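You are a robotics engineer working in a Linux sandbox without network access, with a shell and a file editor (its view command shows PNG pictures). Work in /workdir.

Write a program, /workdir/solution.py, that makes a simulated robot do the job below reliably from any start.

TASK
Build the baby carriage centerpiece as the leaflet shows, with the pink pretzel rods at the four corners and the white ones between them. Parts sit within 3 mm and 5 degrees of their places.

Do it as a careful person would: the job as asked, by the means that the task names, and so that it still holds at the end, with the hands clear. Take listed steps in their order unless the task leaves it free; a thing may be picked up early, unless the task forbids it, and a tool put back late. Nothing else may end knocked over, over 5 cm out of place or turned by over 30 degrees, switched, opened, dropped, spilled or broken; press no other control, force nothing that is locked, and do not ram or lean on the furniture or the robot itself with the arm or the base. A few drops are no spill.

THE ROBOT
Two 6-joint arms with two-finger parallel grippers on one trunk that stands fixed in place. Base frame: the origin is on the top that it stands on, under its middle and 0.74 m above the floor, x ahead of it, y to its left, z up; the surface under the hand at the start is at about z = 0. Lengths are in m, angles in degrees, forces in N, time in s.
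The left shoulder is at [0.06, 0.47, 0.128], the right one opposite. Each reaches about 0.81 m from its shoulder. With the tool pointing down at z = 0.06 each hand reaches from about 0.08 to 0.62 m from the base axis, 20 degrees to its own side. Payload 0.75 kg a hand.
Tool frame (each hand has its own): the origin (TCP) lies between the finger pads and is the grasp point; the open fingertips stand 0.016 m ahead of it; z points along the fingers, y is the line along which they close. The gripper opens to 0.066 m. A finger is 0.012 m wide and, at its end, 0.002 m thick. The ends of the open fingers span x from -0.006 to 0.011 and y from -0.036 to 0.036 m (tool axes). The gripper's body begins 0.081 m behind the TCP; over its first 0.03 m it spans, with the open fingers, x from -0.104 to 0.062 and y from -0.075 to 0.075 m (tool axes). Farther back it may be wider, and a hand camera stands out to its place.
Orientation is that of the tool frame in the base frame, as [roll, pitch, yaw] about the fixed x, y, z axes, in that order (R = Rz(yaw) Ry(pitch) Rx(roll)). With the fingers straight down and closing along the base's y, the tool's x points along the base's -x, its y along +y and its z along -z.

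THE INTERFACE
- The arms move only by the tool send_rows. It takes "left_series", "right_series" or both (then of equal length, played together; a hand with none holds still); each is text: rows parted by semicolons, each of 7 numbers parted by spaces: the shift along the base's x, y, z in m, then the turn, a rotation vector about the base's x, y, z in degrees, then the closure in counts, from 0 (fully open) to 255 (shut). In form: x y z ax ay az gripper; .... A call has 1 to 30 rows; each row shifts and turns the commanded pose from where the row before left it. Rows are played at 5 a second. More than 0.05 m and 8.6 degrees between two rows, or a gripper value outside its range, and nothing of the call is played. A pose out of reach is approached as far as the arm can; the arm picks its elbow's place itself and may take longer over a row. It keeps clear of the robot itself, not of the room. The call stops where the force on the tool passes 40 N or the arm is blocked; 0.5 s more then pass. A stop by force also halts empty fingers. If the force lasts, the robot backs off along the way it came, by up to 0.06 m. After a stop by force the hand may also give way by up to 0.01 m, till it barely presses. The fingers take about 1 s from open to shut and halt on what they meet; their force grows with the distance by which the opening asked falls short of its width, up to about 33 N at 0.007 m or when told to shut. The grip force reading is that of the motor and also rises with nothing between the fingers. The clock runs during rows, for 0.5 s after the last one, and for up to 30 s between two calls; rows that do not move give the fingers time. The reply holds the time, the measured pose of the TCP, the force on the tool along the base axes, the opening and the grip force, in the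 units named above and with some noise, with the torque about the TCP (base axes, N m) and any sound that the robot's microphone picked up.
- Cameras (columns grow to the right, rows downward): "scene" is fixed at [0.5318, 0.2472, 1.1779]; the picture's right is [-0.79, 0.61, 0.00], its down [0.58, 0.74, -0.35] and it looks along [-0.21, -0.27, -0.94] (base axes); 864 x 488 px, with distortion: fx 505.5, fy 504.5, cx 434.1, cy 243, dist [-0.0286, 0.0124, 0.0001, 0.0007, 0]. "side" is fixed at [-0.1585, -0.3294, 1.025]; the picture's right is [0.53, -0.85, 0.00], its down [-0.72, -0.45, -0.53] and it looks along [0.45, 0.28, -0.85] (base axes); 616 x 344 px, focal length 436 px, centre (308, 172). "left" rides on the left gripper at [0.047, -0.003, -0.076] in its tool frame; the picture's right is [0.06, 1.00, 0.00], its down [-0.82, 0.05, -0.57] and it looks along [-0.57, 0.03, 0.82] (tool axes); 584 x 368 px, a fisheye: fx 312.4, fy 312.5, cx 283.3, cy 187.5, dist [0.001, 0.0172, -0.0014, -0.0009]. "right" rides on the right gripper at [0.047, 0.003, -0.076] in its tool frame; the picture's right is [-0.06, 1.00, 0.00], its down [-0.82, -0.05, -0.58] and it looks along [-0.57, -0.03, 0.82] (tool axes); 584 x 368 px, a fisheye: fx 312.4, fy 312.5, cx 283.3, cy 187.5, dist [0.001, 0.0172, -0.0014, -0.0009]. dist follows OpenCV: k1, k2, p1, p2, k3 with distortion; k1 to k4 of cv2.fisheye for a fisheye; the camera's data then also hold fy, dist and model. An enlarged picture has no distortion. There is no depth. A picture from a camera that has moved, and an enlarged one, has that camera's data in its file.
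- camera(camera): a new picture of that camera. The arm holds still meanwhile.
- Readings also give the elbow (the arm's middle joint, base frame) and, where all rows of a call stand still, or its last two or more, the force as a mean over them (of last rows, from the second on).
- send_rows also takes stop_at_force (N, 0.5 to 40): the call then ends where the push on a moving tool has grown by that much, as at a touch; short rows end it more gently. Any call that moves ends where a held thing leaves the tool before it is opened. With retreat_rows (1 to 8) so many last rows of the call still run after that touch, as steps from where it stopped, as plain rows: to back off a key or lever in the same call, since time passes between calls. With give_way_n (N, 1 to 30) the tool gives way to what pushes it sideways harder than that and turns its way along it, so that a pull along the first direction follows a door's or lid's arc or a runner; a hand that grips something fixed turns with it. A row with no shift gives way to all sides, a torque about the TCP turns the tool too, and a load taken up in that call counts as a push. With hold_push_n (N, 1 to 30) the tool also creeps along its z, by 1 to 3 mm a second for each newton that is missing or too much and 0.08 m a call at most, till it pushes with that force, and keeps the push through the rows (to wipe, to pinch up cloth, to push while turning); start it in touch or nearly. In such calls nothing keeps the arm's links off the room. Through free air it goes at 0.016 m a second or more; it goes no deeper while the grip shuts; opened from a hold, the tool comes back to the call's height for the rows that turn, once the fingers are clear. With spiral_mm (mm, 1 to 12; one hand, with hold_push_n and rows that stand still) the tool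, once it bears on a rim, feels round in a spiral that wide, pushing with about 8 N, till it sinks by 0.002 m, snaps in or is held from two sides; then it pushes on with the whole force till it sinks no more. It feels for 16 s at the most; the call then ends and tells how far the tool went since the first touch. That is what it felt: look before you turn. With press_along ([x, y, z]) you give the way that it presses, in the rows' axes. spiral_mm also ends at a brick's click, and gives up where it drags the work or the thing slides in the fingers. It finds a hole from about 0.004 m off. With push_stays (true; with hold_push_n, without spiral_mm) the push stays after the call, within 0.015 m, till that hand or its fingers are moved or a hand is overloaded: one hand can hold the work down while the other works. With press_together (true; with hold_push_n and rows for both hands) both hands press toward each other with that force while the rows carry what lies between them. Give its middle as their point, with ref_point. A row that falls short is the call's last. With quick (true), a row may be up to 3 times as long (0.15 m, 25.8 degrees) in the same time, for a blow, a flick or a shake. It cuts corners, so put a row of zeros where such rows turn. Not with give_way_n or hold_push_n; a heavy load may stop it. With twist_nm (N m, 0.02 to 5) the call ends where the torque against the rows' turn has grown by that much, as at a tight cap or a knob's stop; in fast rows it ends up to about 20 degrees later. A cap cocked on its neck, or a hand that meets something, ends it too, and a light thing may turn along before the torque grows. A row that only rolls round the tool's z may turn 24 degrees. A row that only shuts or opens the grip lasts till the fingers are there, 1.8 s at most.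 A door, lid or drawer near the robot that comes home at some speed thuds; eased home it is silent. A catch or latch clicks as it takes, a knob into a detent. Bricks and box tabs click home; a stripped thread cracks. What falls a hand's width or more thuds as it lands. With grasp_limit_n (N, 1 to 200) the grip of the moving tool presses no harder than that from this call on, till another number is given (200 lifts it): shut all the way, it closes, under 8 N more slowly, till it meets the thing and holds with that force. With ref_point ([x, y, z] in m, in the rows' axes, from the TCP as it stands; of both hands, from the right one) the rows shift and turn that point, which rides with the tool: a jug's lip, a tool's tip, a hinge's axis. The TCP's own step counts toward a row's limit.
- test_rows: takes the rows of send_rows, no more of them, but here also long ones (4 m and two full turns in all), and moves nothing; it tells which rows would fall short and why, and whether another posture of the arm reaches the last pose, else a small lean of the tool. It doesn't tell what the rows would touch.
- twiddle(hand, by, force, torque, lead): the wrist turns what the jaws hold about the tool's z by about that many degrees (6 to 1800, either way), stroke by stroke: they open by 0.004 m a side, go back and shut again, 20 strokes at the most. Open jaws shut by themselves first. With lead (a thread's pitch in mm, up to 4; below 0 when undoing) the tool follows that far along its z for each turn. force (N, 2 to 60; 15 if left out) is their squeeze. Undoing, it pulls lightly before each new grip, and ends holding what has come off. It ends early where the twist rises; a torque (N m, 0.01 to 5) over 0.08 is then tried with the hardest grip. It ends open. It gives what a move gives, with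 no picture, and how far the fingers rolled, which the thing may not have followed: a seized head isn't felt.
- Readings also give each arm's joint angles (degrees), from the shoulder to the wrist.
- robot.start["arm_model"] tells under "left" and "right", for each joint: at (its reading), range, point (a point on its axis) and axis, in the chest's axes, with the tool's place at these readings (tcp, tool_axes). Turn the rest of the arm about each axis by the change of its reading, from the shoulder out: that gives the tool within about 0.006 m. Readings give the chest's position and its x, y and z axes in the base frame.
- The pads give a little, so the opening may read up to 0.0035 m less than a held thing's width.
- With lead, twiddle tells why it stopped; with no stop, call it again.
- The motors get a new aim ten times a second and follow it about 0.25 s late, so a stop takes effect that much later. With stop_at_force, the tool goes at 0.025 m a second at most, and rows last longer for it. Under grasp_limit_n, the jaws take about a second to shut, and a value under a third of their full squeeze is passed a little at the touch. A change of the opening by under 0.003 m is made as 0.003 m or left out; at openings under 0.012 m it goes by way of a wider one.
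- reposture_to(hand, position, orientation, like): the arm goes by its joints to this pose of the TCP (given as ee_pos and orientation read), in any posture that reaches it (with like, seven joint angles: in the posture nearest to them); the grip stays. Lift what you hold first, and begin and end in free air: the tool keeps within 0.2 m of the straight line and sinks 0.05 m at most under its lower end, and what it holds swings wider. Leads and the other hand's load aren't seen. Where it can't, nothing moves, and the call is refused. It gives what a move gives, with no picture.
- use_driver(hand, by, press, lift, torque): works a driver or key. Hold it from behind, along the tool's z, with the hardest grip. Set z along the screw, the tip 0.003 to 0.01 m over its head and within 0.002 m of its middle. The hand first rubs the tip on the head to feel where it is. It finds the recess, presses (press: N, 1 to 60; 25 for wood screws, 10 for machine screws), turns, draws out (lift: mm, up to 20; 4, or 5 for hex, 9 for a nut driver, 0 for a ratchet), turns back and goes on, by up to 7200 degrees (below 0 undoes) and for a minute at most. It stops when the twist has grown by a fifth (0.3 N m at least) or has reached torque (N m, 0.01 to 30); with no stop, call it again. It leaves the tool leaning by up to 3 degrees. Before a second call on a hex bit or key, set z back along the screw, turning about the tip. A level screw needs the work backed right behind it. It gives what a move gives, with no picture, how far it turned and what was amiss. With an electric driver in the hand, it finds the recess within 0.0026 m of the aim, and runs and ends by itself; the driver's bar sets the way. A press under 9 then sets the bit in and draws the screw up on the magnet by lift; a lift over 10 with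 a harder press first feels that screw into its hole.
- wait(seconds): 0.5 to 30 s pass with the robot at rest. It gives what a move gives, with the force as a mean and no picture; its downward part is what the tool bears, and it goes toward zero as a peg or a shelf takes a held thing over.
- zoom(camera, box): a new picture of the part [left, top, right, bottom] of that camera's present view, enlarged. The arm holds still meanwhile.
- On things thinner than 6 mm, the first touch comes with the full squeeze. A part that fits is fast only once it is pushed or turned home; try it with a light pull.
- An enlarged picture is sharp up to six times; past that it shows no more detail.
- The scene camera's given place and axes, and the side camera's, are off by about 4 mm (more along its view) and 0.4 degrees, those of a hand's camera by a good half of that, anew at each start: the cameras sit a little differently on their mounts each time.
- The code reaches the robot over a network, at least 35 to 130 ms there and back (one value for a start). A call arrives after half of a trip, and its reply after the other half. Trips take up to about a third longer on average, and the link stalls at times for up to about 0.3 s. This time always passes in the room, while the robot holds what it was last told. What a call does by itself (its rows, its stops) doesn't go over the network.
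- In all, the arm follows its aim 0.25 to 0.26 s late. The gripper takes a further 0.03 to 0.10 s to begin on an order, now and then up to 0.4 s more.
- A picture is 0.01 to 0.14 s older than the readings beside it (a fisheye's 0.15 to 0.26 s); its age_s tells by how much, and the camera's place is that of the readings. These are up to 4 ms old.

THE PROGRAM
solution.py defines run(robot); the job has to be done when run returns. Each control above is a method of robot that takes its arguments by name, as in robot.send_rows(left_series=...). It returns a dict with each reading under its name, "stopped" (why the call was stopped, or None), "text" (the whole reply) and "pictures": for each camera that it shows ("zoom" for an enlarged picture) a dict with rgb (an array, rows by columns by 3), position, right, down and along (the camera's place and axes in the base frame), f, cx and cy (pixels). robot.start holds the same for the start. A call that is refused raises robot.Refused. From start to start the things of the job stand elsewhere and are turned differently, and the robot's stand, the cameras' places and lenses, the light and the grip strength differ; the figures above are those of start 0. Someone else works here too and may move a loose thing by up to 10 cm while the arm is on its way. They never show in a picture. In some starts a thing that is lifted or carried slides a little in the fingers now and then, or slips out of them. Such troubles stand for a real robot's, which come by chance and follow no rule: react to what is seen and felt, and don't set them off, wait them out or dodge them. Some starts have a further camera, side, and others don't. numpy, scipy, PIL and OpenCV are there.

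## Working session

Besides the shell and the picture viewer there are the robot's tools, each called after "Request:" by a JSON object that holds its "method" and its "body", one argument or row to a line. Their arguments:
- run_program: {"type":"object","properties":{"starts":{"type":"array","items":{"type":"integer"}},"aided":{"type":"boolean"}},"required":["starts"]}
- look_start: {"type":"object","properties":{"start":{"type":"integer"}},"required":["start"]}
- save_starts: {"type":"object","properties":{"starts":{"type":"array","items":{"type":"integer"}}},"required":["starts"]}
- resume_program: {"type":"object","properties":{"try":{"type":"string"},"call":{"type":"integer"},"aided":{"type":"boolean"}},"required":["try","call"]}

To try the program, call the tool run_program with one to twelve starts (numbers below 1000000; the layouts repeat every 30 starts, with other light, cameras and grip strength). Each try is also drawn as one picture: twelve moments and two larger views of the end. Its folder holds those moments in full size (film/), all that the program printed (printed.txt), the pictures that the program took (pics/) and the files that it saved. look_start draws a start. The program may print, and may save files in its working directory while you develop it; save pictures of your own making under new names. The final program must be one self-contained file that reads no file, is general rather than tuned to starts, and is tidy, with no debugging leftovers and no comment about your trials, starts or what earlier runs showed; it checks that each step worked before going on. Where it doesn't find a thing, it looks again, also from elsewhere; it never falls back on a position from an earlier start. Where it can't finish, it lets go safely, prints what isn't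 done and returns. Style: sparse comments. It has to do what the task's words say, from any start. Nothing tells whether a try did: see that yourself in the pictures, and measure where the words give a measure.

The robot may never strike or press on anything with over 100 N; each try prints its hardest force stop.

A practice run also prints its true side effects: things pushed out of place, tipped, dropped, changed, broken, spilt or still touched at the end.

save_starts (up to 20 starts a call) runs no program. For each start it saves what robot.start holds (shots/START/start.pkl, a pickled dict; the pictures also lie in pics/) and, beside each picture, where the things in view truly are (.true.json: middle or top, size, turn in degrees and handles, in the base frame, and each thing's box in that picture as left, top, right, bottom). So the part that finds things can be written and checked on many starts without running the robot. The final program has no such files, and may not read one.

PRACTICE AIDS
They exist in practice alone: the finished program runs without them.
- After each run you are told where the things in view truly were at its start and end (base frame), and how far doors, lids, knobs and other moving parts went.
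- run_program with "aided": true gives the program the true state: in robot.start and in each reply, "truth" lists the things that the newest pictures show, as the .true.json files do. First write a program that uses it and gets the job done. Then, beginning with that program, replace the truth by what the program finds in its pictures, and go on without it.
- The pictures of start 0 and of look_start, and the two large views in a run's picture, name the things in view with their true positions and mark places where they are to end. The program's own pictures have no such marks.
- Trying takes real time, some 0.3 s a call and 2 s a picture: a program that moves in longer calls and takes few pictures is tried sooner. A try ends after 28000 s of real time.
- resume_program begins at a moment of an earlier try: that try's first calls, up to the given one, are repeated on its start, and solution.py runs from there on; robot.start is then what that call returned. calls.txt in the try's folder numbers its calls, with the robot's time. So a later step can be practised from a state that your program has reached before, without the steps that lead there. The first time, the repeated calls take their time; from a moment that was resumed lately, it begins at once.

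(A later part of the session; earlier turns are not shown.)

```bash
cd /workdir && ls && wc -l src/*.py
```

```text
build.sh
calib.py
dev.py
mont.py
pics
plt.py
py
runs
rv.py
shots
solution.py
src
start0
tmp
  146 src/a_base.py
  346 src/b_vision.py
  278 src/c_parts.py
   85 src/d_search.py
   98 src/e_belief.py
  157 src/f_arm.py
  119 src/g_plan.py
  274 src/h_world.py
  334 src/i_job.py
 1837 total
```

Request:
{"method": "run_program", "body": {
  "starts": [4,5,3]
}}

```text
start 4: the program ran to its end; ended at 440 s after 226 calls; force stops 0; side effects: none; picture: runs/012_start4/film.png
truly, at the start (base frame, m): carriage chassis middle [0.378, 0.032, 0.056], turned -91.0 degrees; long side panel middle [0.362, 0.317, 0.035], turned -79.0 degrees; short end panel middle [0.302, 0.356, 0.035], turned -79.0 degrees; long side panel middle [0.413, 0.326, 0.035], turned -79.0 degrees; short end panel middle [0.32, 0.258, 0.035], turned -79.0 degrees; carriage wheel middle [0.209, 0.334, 0.035], turned -79.0 degrees; carriage wheel middle [0.226, 0.245, 0.035], turned -79.0 degrees; carriage wheel middle [0.254, 0.342, 0.035], turned -79.0 degrees; carriage wheel middle [0.27, 0.254, 0.035], turned -79.0 degrees; carriage deck middle [0.564, -0.227, 0.026], turned -115.0 degrees; carriage hood middle [0.371, -0.138, 0.03], turned -81.0 degrees; carriage handle middle [0.176, -0.159, 0.005], turned -171.0 degrees; heart sign middle [0.295, -0.284, 0.113], turned -56.0 degrees; pink pretzel rod middle [0.197, -0.314, 0.073], turned -56.0 degrees; white pretzel rod middle [0.233, -0.289, 0.073], turned -56.0 degrees; pink pretzel rod middle [0.256, -0.322, 0.073], turned -56.0 degrees
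truly, at the end (base frame, m): carriage chassis middle [0.384, 0.025, 0.056], turned -93.0 degrees; long side panel middle [0.344, 0.027, 0.072], turned 87.0 degrees; short end panel middle [0.388, 0.111, 0.072], turned -3.0 degrees; long side panel middle [0.423, 0.024, 0.072], turned -92.0 degrees; short end panel middle [0.38, -0.06, 0.072], turned -3.0 degrees; carriage wheel middle [0.209, 0.334, 0.036], turned -80.0 degrees; carriage wheel middle [0.326, 0.084, 0.029], turned -91.0 degrees; carriage wheel middle [0.253, 0.342, 0.036], turned -80.0 degrees; carriage wheel middle [0.325, -0.028, 0.029], turned 87.0 degrees; carriage deck middle [0.384, 0.026, 0.126], turned -92.0 degrees; carriage hood middle [0.371, -0.138, 0.03], turned -81.0 degrees; carriage handle middle [0.176, -0.159, 0.005], turned -171.0 degrees; heart sign middle [0.295, -0.284, 0.113], turned -56.0 degrees; pink pretzel rod middle [0.197, -0.314, 0.073], turned -56.0 degrees; white pretzel rod middle [0.233, -0.289, 0.073], turned -56.0 degrees; pink pretzel rod middle [0.256, -0.322, 0.073], turned -56.0 degrees
FAILED no free way for the left arm
real 646s cpu 45s calls 226

start 5: the program ran to its end; ended at 646 s after 322 calls; force stops 0; side effects: none; picture: runs/012_start5/film.png
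truly, at the start (base frame, m): carriage chassis middle [0.359, 0.054, 0.056], turned 97.0 degrees; long side panel middle [0.4, 0.315, 0.035], turned -114.0 degrees; short end panel middle [0.372, 0.382, 0.035], turned -114.0 degrees; long side panel middle [0.447, 0.294, 0.035], turned -114.0 degrees; short end panel middle [0.332, 0.291, 0.035], turned -114.0 degrees; carriage wheel middle [0.284, 0.416, 0.035], turned -114.0 degrees; carriage wheel middle [0.247, 0.334, 0.035], turned -114.0 degrees; carriage wheel middle [0.325, 0.398, 0.035], turned -114.0 degrees; carriage wheel middle [0.288, 0.316, 0.035], turned -114.0 degrees; carriage deck middle [0.53, -0.302, 0.026], turned 179.0 degrees; carriage hood middle [0.296, -0.129, 0.03], turned -125.0 degrees; carriage handle middle [0.122, -0.175, 0.005], turned -27.0 degrees; heart sign middle [0.34, -0.281, 0.113], turned -92.0 degrees; pink pretzel rod middle [0.243, -0.247, 0.073], turned -92.0 degrees; white pretzel rod middle [0.287, -0.249, 0.073], turned -92.0 degrees; pink pretzel rod middle [0.286, -0.289, 0.073], turned -92.0 degrees
truly, at the end (base frame, m): carriage chassis middle [0.292, 0.035, 0.056], turned -116.0 degrees; short end panel middle [0.255, -0.042, 0.072], turned 154.0 degrees; long side panel middle [0.257, 0.052, 0.072], turned 64.0 degrees; carriage wheel middle [0.319, -0.04, 0.029], turned -116.0 degrees; carriage wheel middle [0.266, 0.11, 0.029], turned 64.0 degrees; carriage wheel middle [0.217, 0.009, 0.029], turned 63.0 degrees; carriage wheel middle [0.367, 0.061, 0.029], turned -117.0 degrees; carriage deck middle [0.292, 0.035, 0.126], turned 64.0 degrees; carriage hood middle [0.296, -0.129, 0.03], turned -125.0 degrees; carriage handle middle [0.122, -0.175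, 0.005], turned -27.0 degrees; heart sign middle [0.34, -0.281, 0.113], turned -92.0 degrees; pink pretzel rod middle [0.243, -0.247, 0.073], turned -92.0 degrees; white pretzel rod middle [0.287, -0.249, 0.073], turned -92.0 degrees; pink pretzel rod middle [0.286, -0.289, 0.073], turned -92.0 degrees; white pretzel rod middle [0.242, -0.287, 0.073], turned -92.0 degrees; white pretzel rod middle [0.284, -0.329, 0.073], turned -92.0 degrees
real 902s cpu 52s calls 322

start 3: the program ran to its end; ended at 374 s after 193 calls; force stops 0; side effects: none; picture: runs/012_start3/film.png
truly, at the start (base frame, m): carriage chassis middle [0.316, -0.039, 0.056], turned 140.0 degrees; long side panel middle [0.296, 0.247, 0.035], turned -77.0 degrees; short end panel middle [0.234, 0.284, 0.035], turned -77.0 degrees; long side panel middle [0.347, 0.258, 0.035], turned -77.0 degrees; short end panel middle [0.257, 0.186, 0.035], turned -77.0 degrees; carriage wheel middle [0.143, 0.257, 0.035], turned -77.0 degrees; carriage wheel middle [0.163, 0.17, 0.035], turned -77.0 degrees; carriage wheel middle [0.186, 0.268, 0.035], turned -77.0 degrees; carriage wheel middle [0.207, 0.18, 0.035], turned -77.0 degrees; carriage deck middle [0.497, -0.265, 0.026], turned -163.0 degrees; carriage hood middle [0.319, -0.233, 0.03], turned -94.0 degrees; carriage handle middle [0.412, -0.447, 0.005], turned 35.0 degrees; heart sign middle [0.302, -0.341, 0.113], turned -90.0 degrees; pink pretzel rod middle [0.203, -0.311, 0.073], turned -90.0 degrees; white pretzel rod middle [0.247, -0.311, 0.073], turned -90.0 degrees; pink pretzel rod middle [0.247, -0.351, 0.073], turned -90.0 degrees
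truly, at the end (base frame, m): carriage chassis middle [0.268, 0.002, 0.056], turned -135.0 degrees; long side panel middle [0.24, 0.029, 0.072], turned 45.0 degrees; short end panel middle [0.329, 0.063, 0.072], turned -45.0 degrees; long side panel middle [0.295, -0.026, 0.072], turned -135.0 degrees; short end panel middle [0.207, -0.059, 0.072], turned -45.0 degrees; carriage wheel middle [0.143, 0.257, 0.035], turned -77.0 degrees; carriage wheel middle [0.163, 0.17, 0.035], turned -77.0 degrees; carriage wheel middle [0.186, 0.268, 0.035], turned -77.0 degrees; carriage wheel middle [0.207, 0.18, 0.035], turned -77.0 degrees; carriage deck middle [0.269, 0.002, 0.126], turned -135.0 degrees; carriage hood middle [0.319, -0.233, 0.03], turned -94.0 degrees; carriage handle middle [0.412, -0.447, 0.005], turned 35.0 degrees; heart sign middle [0.302, -0.341, 0.113], turned -90.0 degrees; pink pretzel rod middle [0.203, -0.311, 0.073], turned -90.0 degrees; white pretzel rod middle [0.247, -0.311, 0.073], turned -90.0 degrees; pink pretzel rod middle [0.247, -0.351, 0.073], turned -90.0 degrees
FAILED no free way for the left arm
real 516s cpu 29s calls 193
```

```bash
cd /workdir && cat src/a_base.py src/b_vision.py
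```

```text
"""Builds the baby carriage centerpiece: model-based vision steers two soft arms through the leaflet's ten steps."""
from functools import cached_property

import cv2
import numpy as np
from scipy import ndimage
from scipy.linalg import block_diag
from scipy.spatial import ConvexHull
from scipy.spatial.distance import cdist
from scipy.spatial.transform import Rotation

MM = 0.001
DEG = np.pi / 180
EX, EY, EZ = np.eye(3)


class Failed(Exception):
    pass


def trace(*words):
    pass


# ---------------------------------------------------------------- poses

def unit(v):
    v = np.asarray(v, float)
    return v / np.maximum(np.linalg.norm(v, axis=-1, keepdims=True), 1e-12)


def rot(v):
    return cv2.Rodrigues(np.asarray(v, float))[0]


def rotvec(R):
    return Rotation.from_matrix(R[:3, :3]).as_rotvec()


def pose(p=(0, 0, 0), R=None):
    T = np.eye(4)
    T[:3, 3] = p
    if R is not None:
        T[:3, :3] = R
    return T


def shift(x=0.0, y=0.0, z=0.0):
    return pose((x, y, z))


def turn(axis, angle):
    return pose(R=rot(np.asarray(axis, float) * angle))


def flat(x, y, yaw, z=0.0):
    return pose((x, y, z), rot(EZ * yaw))


def inv(T):
    R = T[:3, :3].T
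    return pose(-R @ T[:3, 3], R)


def apply(T, P):
    return np.asarray(P, float) @ T[:3, :3].T + T[:3, 3]


def yaw_of(T):
    return np.arctan2(T[1, 0], T[0, 0])


def wrap(a, period=2 * np.pi):
    return (a + period / 2) % period - period / 2


def twist(v):
    return pose(v[:3], rot(v[3:]))


def untwist(T):
    return np.r_[T[:3, 3], rotvec(T)]


def gap(A, B):
    return np.linalg.norm(A[:3, 3] - B[:3, 3]), np.linalg.norm(rotvec(inv(A) @ B))


def blend(A, B, s):
    return pose(A[:3, 3] + s * (B[:3, 3] - A[:3, 3]), A[:3, :3] @ rot(s * rotvec(inv(A) @ B)))


def tool_pose(p, along, closing):
    z = unit(along)
    y = unit(np.asarray(closing, float) - z * np.dot(closing, z))
    return pose(p, np.c_[np.cross(y, z), y, z])


# ---------------------------------------------------------------- kinematics

SHOULDER = {'left': np.array([0.06, 0.47, 0.128]), 'right': np.array([0.06, -0.47, 0.128])}
SPIN = {'left': np.array([-1, 1, 1, -1, 1, -1.0]), 'right': np.ones(6)}
ELBOW_X, UPPER, FORE, HAND = 0.0595, 0.3, 0.3, 0.1998
Q_LOW = np.array([-175, -104, 2, -175, -105, -175]) * DEG
Q_HIGH = np.array([175, 70, 178, 175, 126, 175]) * DEG


def chain(side, q):
    """Frames of the six joints and of the tool."""
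    steps = (SHOULDER[side], (0, 0, 0), (ELBOW_X, 0, UPPER), (0, 0, 0.2), (0, 0, FORE - 0.2), (0, 0, 0.105))
    T, frames = np.eye(4), []
    for step, axis, angle in zip(steps, (EZ, EY, EY, EZ, EY, EZ), q):
        T = T @ pose(step, rot(axis * angle))
        frames.append(T)
    return frames + [T @ shift(z=HAND - 0.105)]


def fk(side, q):
    return chain(side, q)[-1]


def jacobian(side, q):
    frames = chain(side, q)
    axes = np.array([f[:3, k] for f, k in zip(frames, (2, 1, 1, 2, 1, 2))])
    arms = frames[-1][:3, 3] - np.array([f[:3, 3] for f in frames[:6]])
    return np.r_[np.cross(axes, arms).T, axes.T]


def ik(side, T, near=None):
    """Elbow-up joint angles for a tool pose, or None if it is out of reach."""
    w = T[:3, 3] - HAND * T[:3, 2] - SHOULDER[side]
    upper, lean = np.hypot(ELBOW_X, UPPER), np.arctan2(ELBOW_X, UPPER)
    c = (w @ w - upper ** 2 - FORE ** 2) / (2 * upper * FORE)
    if abs(c) > 1:
        return None
    bend = np.arccos(c)
    q1 = np.arctan2(w[1], w[0])
    q2 = np.arctan2(np.hypot(w[0], w[1]), w[2]) - np.arctan2(FORE * np.sin(bend), upper + FORE * c) - lean
    q3 = bend + lean
    M = (rot(EZ * q1) @ rot(EY * (q2 + q3))).T @ T[:3, :3]
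    q4, q5, q6 = np.arctan2(M[1, 2], M[0, 2]), np.arccos(np.clip(M[2, 2], -1, 1)), np.arctan2(M[2, 1], -M[2, 0])
    q = np.array([q1, q2, q3, q4, q5, q6])
    if near is None:
        return q
    both = [near + wrap(s - near) for s in (q, np.array([q1, q2, q3, q4 + np.pi, -q5, q6 + np.pi]))]
    return min(both, key=lambda s: np.abs(s - near).sum())


# ---------------------------------------------------------------- pictures

class View:
    """A picture and its camera; T is the camera's pose in whatever frame the caller works in."""

    def __init__(self, pic):
        self.rgb = np.asarray(pic['rgb'])
        u, _, vt = np.linalg.svd(np.c_[pic['right'], pic['down'], pic['along']])
        self.T = pose(pic['position'], u @ vt)
        self.f = float(pic['f'])
        self.focal = np.array([self.f, pic.get('fy', self.f)])
        self.centre = np.array([pic['cx'], pic['cy']]) - 0.5
        self.lens, self.dist = pic.get('model'), pic.get('dist')
        self.size = np.array(self.rgb.shape[1::-1])
        self.slopes = {}

    def pixels(self, P):
        C = (np.asarray(P, float).reshape(-1, 3) - self.T[:3, 3]) @ self.T[:3, :3]
        xy = C[:, :2] / np.maximum(C[:, 2:], 1e-4)
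        r2 = (xy ** 2).sum(1, keepdims=True)
        if self.lens == 'fisheye':
            xy = xy * fisheye_gain(r2, self.dist)
        elif self.lens:
            k1, k2, p1, p2, k3 = self.dist
            r2 = np.minimum(r2, 2.0)
            x, y = xy[:, :1], xy[:, 1:]
            xy = xy * (1 + r2 * (k1 + r2 * (k2 + r2 * k3))) + np.c_[
                2 * p1 * x * y + p2 * (r2 + 2 * x * x), p1 * (r2 + 2 * y * y) + 2 * p2 * x * y]
        return xy * self.focal + self.centre

    def inside(self, uv, margin=0):
        return ((uv > margin) & (uv < self.size - 1 - margin)).all(-1)

    def slope(self, blur):
        """Colour gradients, in units of what a faint edge gives."""
        if blur not in self.slopes:
            c = np.log(cv2.GaussianBlur(self.rgb.astype(np.float32), (0, 0), blur) + 24)
            c = c @ np.float32([[0.33, 1.6, 0.7], [0.34, -1.6, 0.7], [0.33, 0, -1.4]]) * np.float32(blur + 0.5)
            self.slopes[blur] = [cv2.Sobel(c, -1, i, 1 - i, ksize=3, scale=1 / (8 * 0.016)) for i in (1, 0)]
        return self.slopes[blur]


def fisheye_gain(r2, dist):
    r = np.sqrt(r2) + 1e-9
    t = np.arctan(r)
    return t * (1 + sum(k * t ** (2 * i + 2) for i, k in enumerate(dist))) / r


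def sample(image, uv):
    uv = np.asarray(uv, np.float32)
    flat_uv = uv.reshape(-1, 2)
    padded = np.zeros((-(-len(flat_uv) // 1024) * 1024, 2), np.float32)
    padded[:len(flat_uv)] = flat_uv
    got = cv2.remap(image, padded.reshape(-1, 1024, 2), None, cv2.INTER_LINEAR, borderMode=cv2.BORDER_CONSTANT)
    return got.reshape(len(padded), -1)[:len(flat_uv)].reshape(uv.shape[:-1] + image.shape[2:])


# ---------------------------------------------------------------- solids

WOOD, DOWEL, WHITE, PINK, TEAL, DARK, BOARD, CRUST, COATING, FINGER, ROBOT = range(1, 12)


class Shape:
    """A union of convex solids, with the lines at which it may show an edge."""

    def __init__(self):
        self.hulls, self.tubes, self.lines, self.outlines = [], [], [], []

    def prism(self, corners, z0, z1, paint, T=np.eye(4), weight=1.0, creases=True):
        c = np.asarray(corners, float)
        d = np.roll(c, -1, 0) - c
        if (c[:, 0] * d[:, 1] - c[:, 1] * d[:, 0]).sum() < 0:
            return self.prism(c[::-1], z0, z1, paint, T, weight, creases)
        low, high = (apply(T, np.c_[c, np.full(len(c), z)]) for z in (z0, z1))
        normals = np.r_[unit(np.c_[d[:, 1], -d[:, 0], np.zeros(len(c))]), [-EZ, EZ]] @ T[:3, :3].T
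        self.hulls.append((normals, (normals * np.r_[low, low[:1], high[:1]]).sum(1), paint, np.r_[low, high]))
        if weight:
            for a, b in [(low, np.roll(low, -1, 0)), (high, np.roll(high, -1, 0))] + [(low, high)] * creases:
                self.lines += [(p, q, weight) for p, q in zip(a, b)]
        return self

    def box(self, x, y, z, paint, T=np.eye(4), weight=1.0):
        return self.prism([(x[0], y[0]), (x[1], y[0]), (x[1], y[1]), (x[0], y[1])], min(z), max(z), paint, T, weight)

    def frustum(self, low, high, paint, weight=1.0):
        """The solid between two matching rings of corners."""
        c = np.r_[low, high]
        planes = np.unique(ConvexHull(c).equations.round(7), axis=0)
        self.hulls.append((planes[:, :3], -planes[:, 3], paint, c))
        if weight:
            for a, b in ((low, np.roll(low, -1, 0)), (high, np.roll(high, -1, 0)), (low, high)):
                self.lines += [(p, q, weight) for p, q in zip(a, b)]
        return self

    def ring(self, centre, axis, r, weight=1.0):
        u = unit(np.cross(axis, EX if abs(axis[0]) < 0.9 else EY))
        a = np.linspace(0, 2 * np.pi, 25 if r < 0.01 else 61)[:, None]
        r = r * (1 + a[1, 0] ** 2 / 12)
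        p = np.asarray(centre) + r * (np.cos(a) * u + np.sin(a) * np.cross(axis, u))
        self.lines += [(s, e, weight) for s, e in zip(p, p[1:])]
        return self

    def tube(self, a, b, r, paint, weight=1.0, rings=(1, 1), r_end=None):
        a, b, r_end = np.asarray(a, float), np.asarray(b, float), r if r_end is None else r_end
        self.tubes.append((a, b, r, r_end, paint))
        if weight:
            self.outlines.append((a, b, r, r_end, weight))
        for end, radius, shown in zip((a, b), (r, r_end), rings):
            if shown and weight:
                self.ring(end, unit(b - a), radius, weight * shown)
        return self

    def hole(self, centre, axis, r, weight=1.0):
        centre = np.asarray(centre, float)
        self.tubes.append((centre - 2e-5 * axis, centre + 2e-5 * axis, r, r, DARK))
        return self.ring(centre, axis, r, weight)

    def add(self, other, T=np.eye(4), weight=1.0):
        R = T[:3, :3]
        self.hulls += [(n @ R.T, d + n @ R.T @ T[:3, 3], p, apply(T, c)) for n, d, p, c in other.hulls]
        self.tubes += [(apply(T, a), apply(T, b), r, e, p) for a, b, r, e, p in other.tubes]
        if weight:
            self.lines += [(apply(T, a), apply(T, b), w * weight) for a, b, w in other.lines]
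            self.outlines += [(apply(T, a), apply(T, b), r, e, w * weight) for a, b, r, e, w in other.outlines]
        return self

    def corners(self):
        pts = [c for _, _, _, c in self.hulls]
        for a, b, r, e, _ in self.tubes:
            pad = max(r, e) * np.sqrt(np.maximum(1 - unit(b - a) ** 2, 0))
            pts.append([a - pad, a + pad, b - pad, b + pad])
        return np.concatenate(pts)

    @cached_property
    def bounds(self):
        c = self.corners()
        middle = (c.min(0) + c.max(0)) / 2
        return middle, np.linalg.norm(c.max(0) - middle)

    def cast(self, eye, D):
        """Nearest hit of the unit rays D from eye: distance, paint and normal."""
        best, paint, normal = np.full(len(D), np.inf), np.zeros(len(D), int), np.zeros((len(D), 3))

        def near(centre, radius):
            c = centre - eye
            along = D @ c
            return np.flatnonzero((c @ c - along ** 2 < radius ** 2) & (along > -radius))

        def take(rows, hit, t, n, p):
            hit &= (t > 1e-4) & (t < best[rows])
            best[rows[hit]], paint[rows[hit]], normal[rows[hit]] = t[hit], p, n[hit]

        with np.errstate(all='ignore'):
            for n, d, p, c in self.hulls:
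                mid = c.mean(0)
                rows = near(mid, np.linalg.norm(c - mid, axis=1).max() * 1.01)
                if len(rows):
                    rate = D[rows] @ n.T
                    t = (d - n @ eye) / rate
                    enter = np.where(rate < 0, t, -np.inf)
                    t0 = enter.max(1)
                    take(rows, t0 <= np.where(rate >= 0, t, np.inf).min(1), t0, n[enter.argmax(1)], p)
            for a, b, r0, r1, p in self.tubes:
                length = np.linalg.norm(b - a)
                rows = near((a + b) / 2, np.hypot(length / 2, max(r0, r1)) * 1.01)
                if not len(rows):
                    continue
                k, o, d = (b - a) / length, eye - a, D[rows]
                oz, dz, taper = o @ k, d @ k, (r1 - r0) / length
                op, dp, ro = o - oz * k, d - dz[:, None] * k, r0 + taper * (o @ k)
                A, B = (dp ** 2).sum(1) - (taper * dz) ** 2, dp @ op - ro * taper * dz
                t = (-B - np.sqrt(B * B - A * (op @ op - ro * ro))) / A
                z = oz + t * dz
                take(rows, (z >= 0) & (z <= length), t, unit(unit(op + t[:, None] * dp) - taper * k), p)
                for z, r, sign in ((0, r0, -1), (length, r1, 1)):
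                    t = (z - oz) / dz
                    hit = (((op + t[:, None] * dp) ** 2).sum(1) <= r * r) & (sign * dz < 0)
                    take(rows, hit, t, np.tile(sign * k, (len(rows), 1)), p)
        return best, paint, normal

    def edge_points(self, eye, pitch):
        """Points on all lines and outlines, about pitch radians apart as seen from eye."""
        lines = list(self.lines)
        for a, b, r0, r1, w in self.outlines:
            length = np.linalg.norm(b - a)
            k = (b - a) / length
            z = (eye - a) @ k
            out = eye - a - z * k
            c = (r0 + (r1 - r0) / length * z) / max(np.linalg.norm(out), 1e-9)
            if abs(c) < 1:
                for sign in (1, -1):
                    n = c * unit(out) + sign * np.sqrt(1 - c * c) * np.cross(k, unit(out))
                    lines.append((a + r0 * n, b + r1 * n, w))
        A, B, W = (np.array(x) for x in zip(*lines))
        span = np.linalg.norm(unit(A - eye) - unit(B - eye), axis=1) / pitch
        marks = np.r_[0, np.cumsum(span)]
        at = np.arange(0.5, marks[-1])
        i = np.searchsorted(marks, at) - 1
        return A[i] + ((at - marks[i]) / span[i])[:, None] * (B - A)[i], unit(B - A)[i], W[i]


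def cast_all(things, eye, D):
    best, paint, normal = np.full(len(D), np.inf), np.zeros(len(D), int), np.zeros((len(D), 3))
    for shape, T in things:
        centre, radius = shape.bounds
        c = apply(T, centre) - eye
        rows = np.flatnonzero(c @ c - np.maximum(D @ c, 0) ** 2 < radius ** 2)
        if len(rows):
            t, p, n = shape.cast(apply(inv(T), eye), D[rows] @ T[:3, :3])
            hit = t < best[rows]
            best[rows[hit]], paint[rows[hit]], normal[rows[hit]] = t[hit], p[hit], n[hit] @ T[:3, :3].T
    return best, paint, normal


# ---------------------------------------------------------------- fitting shapes to edges

class Edges:
    """The visible edge points of a shape in one view."""

    def __init__(self, shape, T, view, others=(), step=5.0):
        eye = view.T[:3, 3]
        P, along, weight = shape.edge_points(apply(inv(T), eye), step / view.f)
        keep = view.inside(view.pixels(apply(T, P)), 4) & ((apply(T, P) - eye) @ view.T[:3, 2] > 0.01)
        P, along, weight = P[keep], along[keep], weight[keep]
        depth = np.linalg.norm(apply(T, P) - eye, axis=1)
        ray = unit(apply(T, P) - eye)
        across = unit(np.cross(ray, along @ T[:3, :3].T))
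        n, lean = len(P), max(0.8 / view.f, 0.0004)
        t, paint, normal = cast_all([(shape, T), *others], eye, unit(np.r_[ray + lean * across, ray - lean * across]))
        t, paint, normal = t.reshape(2, n), paint.reshape(2, n), normal.reshape(2, n, 3)
        slack = 0.0006 + depth * lean / np.maximum(np.abs((normal * ray).sum(2)), 0.08) * 2.4
        jump = np.abs(np.minimum(t[0], 9) - np.minimum(t[1], 9)) > slack.sum(0) + 0.002
        crease = (normal[0] * normal[1]).sum(1) < 0.8
        keep = (t > depth - slack).all(0) & (t < depth + slack).any(0) & (paint != ROBOT).all(0)
        keep &= (paint[0] != paint[1]) | jump | crease
        self.view, self.P, self.along, self.paint = view, P[keep], along[keep], paint[:, keep]
        self.across, self.depth = across[keep], depth[keep]
        self.weight = (weight * np.where(paint[0] != paint[1], 1.0, 0.6))[keep]
        self.place(T)

    def place(self, T):
        W = apply(T, self.P)
        self.uv = self.view.pixels(W)
        tangent = unit(self.view.pixels(W + 1e-4 * self.along @ T[:3, :3].T) - self.uv)
        self.normal = np.c_[-tangent[:, 1], tangent[:, 0]]
        self.normal *= np.sign(((self.view.pixels(W + 1e-4 * self.across) - self.uv) * self.normal).sum(1))[:, None]
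        g = np.stack([((self.view.pixels(W + 1e-5 * T[:3, k]) - self.uv) * self.normal).sum(1) for k in range(3)], 1) / 1e-5
        self.J = np.c_[g, np.cross(self.P, g)]

    def strength(self, uv, blur, normal=None):
        """Edge strength across the model's edges at the pixels uv (points by places by 2)."""
        n = (self.normal if normal is None else normal)[:, None, None, :].astype(np.float32)
        gx, gy = (sample(g, uv) for g in self.view.slope(blur))
        across, along = gx * n[..., 0] + gy * n[..., 1], gx * n[..., 1] - gy * n[..., 0]
        g = np.sqrt(np.maximum((across ** 2).sum(2) - 3 * (along ** 2).sum(2), 0))
        return g * (1 - 0.9 * (np.einsum('ijk,ik->ij', across, CONTRAST[self.paint[0], self.paint[1]]) < 0))

    def peaks(self, reach, blur):
        """Offsets in pixels and merits of the best few edges along each point's normal."""
        stride = max(1.0, blur / 1.5)
        d = np.arange(-np.ceil(reach / stride) - 1, np.ceil(reach / stride) + 2) * stride
        g = self.strength(self.uv[:, None] + d[None, :, None] * self.normal[:, None], blur)
        a, b, c = g[:, :-2], g[:, 1:-1], g[:, 2:]
        merit = np.where((b > a) & (b >= c), b * b / (b * b + 1), 0)
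        offset = d[1:-1] + stride * 0.5 * (a - c) / np.minimum(a - 2 * b + c, -1e-6)
        top = np.argsort(-merit - 1e-3 * b * (merit > 0), axis=1)[:, :4]
        return np.take_along_axis(offset, top, 1), np.take_along_axis(merit, top, 1)


def contrast_table():
    """For each pair of paints, the colour direction (light, red, yellow) in which the first exceeds the second."""
    table = np.zeros((12, 12, 3), np.float32)
    rules = [(TEAL, (0, WOOD, DOWEL, WHITE, PINK, BOARD), (0, -1, 0)), (PINK, (WOOD, DOWEL, BOARD), (0, 0.5, -1)),
             (PINK, (WHITE,), (0, 1, 0)), (PINK, (0,), (0, 1, -1)), (WHITE, (0, DARK, BOARD), (1, 0, -0.3)),
             (WHITE, (DOWEL, CRUST, WOOD), (0, -0.3, -1)), (BOARD, (DARK,), (1, 0, 0)), (WOOD, (DOWEL,), (0, -1, 0))]
    for a, others, direction in rules:
        for b in others:
            table[a, b], table[b, a] = direction, np.negative(direction)
    return table


CONTRAST = contrast_table()


class Fit:
    """A shape's pose, refined on the edges in some views; cov is that of the mean pose, in the shape's frame."""

    def __init__(self, shape, T, views, cov, others=(), reach=2 * MM, mean=None):
        self.T, mean = T, T if mean is None else mean
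        prior = np.linalg.inv(cov)
        self.support, self.count = 0.0, 0
        for stage, part in enumerate((1.0, 0.45, 0.2, 0.0, 0.0)):
            if stage in (0, 2, 4):
                self.edges = [e for e in (Edges(shape, self.T, v, others) for v in views) if len(e.P) > 3]
            if not self.edges:
                return
            found = []
            for e in self.edges:
                e.place(self.T)
                scale = e.view.f / np.median(e.depth)
                px = np.clip(part * reach * scale, 2.5, 40)
                found.append((*e.peaks(px * 1.3, 1.0 if px < 12 else 2.0), np.full(len(e.P), px), e.view.f / e.depth))
            offset, merit, px, scale = (np.concatenate(x) for x in zip(*found))
            J, weight = (np.concatenate([getattr(e, k) for e in self.edges]) for k in ('J', 'weight'))
            x, drift = np.zeros(6), untwist(inv(mean) @ self.T)
            for width in (0.6, 0.45, 0.35, 0.28, 0.28):
                sigma = (px * width)[:, None]
                vote = merit * np.exp(-0.5 * ((offset - (J @ x)[:, None]) / sigma) ** 2)
                total = vote.sum(1)
                trust, seen = weight * total / (total + 0.25), (vote * offset).sum(1) / (total + 1e-9)
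                w = trust / (sigma[:, 0] ** 2 * 4)
                x = np.linalg.solve(J.T @ (J * w[:, None]) + prior, J.T @ (w * seen) - prior @ drift)
            self.T = self.T @ twist(x)
        self.hit = (merit * np.exp(-0.5 * (offset - (J @ x)[:, None]) ** 2 / 1.2 ** 2)).max(1)
        self.count, self.support = len(J), float(self.hit @ weight / weight.sum())
        # Neighbouring points share their errors, so all of them count as a few dozen only.
        w = trust / (0.4 ** 2 + (0.00012 * scale) ** 2) * 30 / (trust.sum() + 120)
        self.info = J.T @ (J * w[:, None])
        self.pull = J.T @ (w * (seen + J @ drift))


def spread(*sigmas):
    """Covariance from three sigmas in mm and three in degrees."""
    return np.diag((np.array(sigmas, float) * np.r_[[MM] * 3, [DEG] * 3]) ** 2)


def shift_search(shape, T, view, reach, others=(), count=1):
    """The poses, turned about the camera by up to reach pixels, at which most of the edges are found."""
    e = Edges(shape, T, view, others, step=9.0)
    if len(e.P) < 8:
        return []
    stride = max(1.5, reach / 16)
    grid = np.arange(-reach, reach + 0.1, stride)
    d = np.stack(np.meshgrid(grid, grid), -1).reshape(-1, 2)
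    rows = np.linspace(0, len(e.P) - 1, min(len(e.P), 300)).astype(int)
    e.paint, normal = e.paint[:, rows], e.normal[rows]
    g = e.strength(e.uv[rows, None] + d[None], float(np.clip(round(stride * 0.7), 1, 4)), normal) ** 2
    score = (e.weight[rows] @ (g / (g + 2))).reshape(len(grid), -1)
    tops = np.flatnonzero(score == ndimage.maximum_filter(score, 3))
    centre, eye = apply(T, e.P.mean(0)), view.T[:3, 3]
    axes = view.T[:3, :2].T
    rate = np.stack([view.pixels(centre + np.cross(a, centre - eye) * 1e-4)[0] - view.pixels(centre)[0] for a in axes], 1) / 1e-4
    best = tops[np.argsort(-score.flat[tops])[:count]]
    return [pose(eye) @ pose(R=rot(np.linalg.solve(rate, d[k]) @ axes)) @ pose(-eye) @ T for k in best]
```

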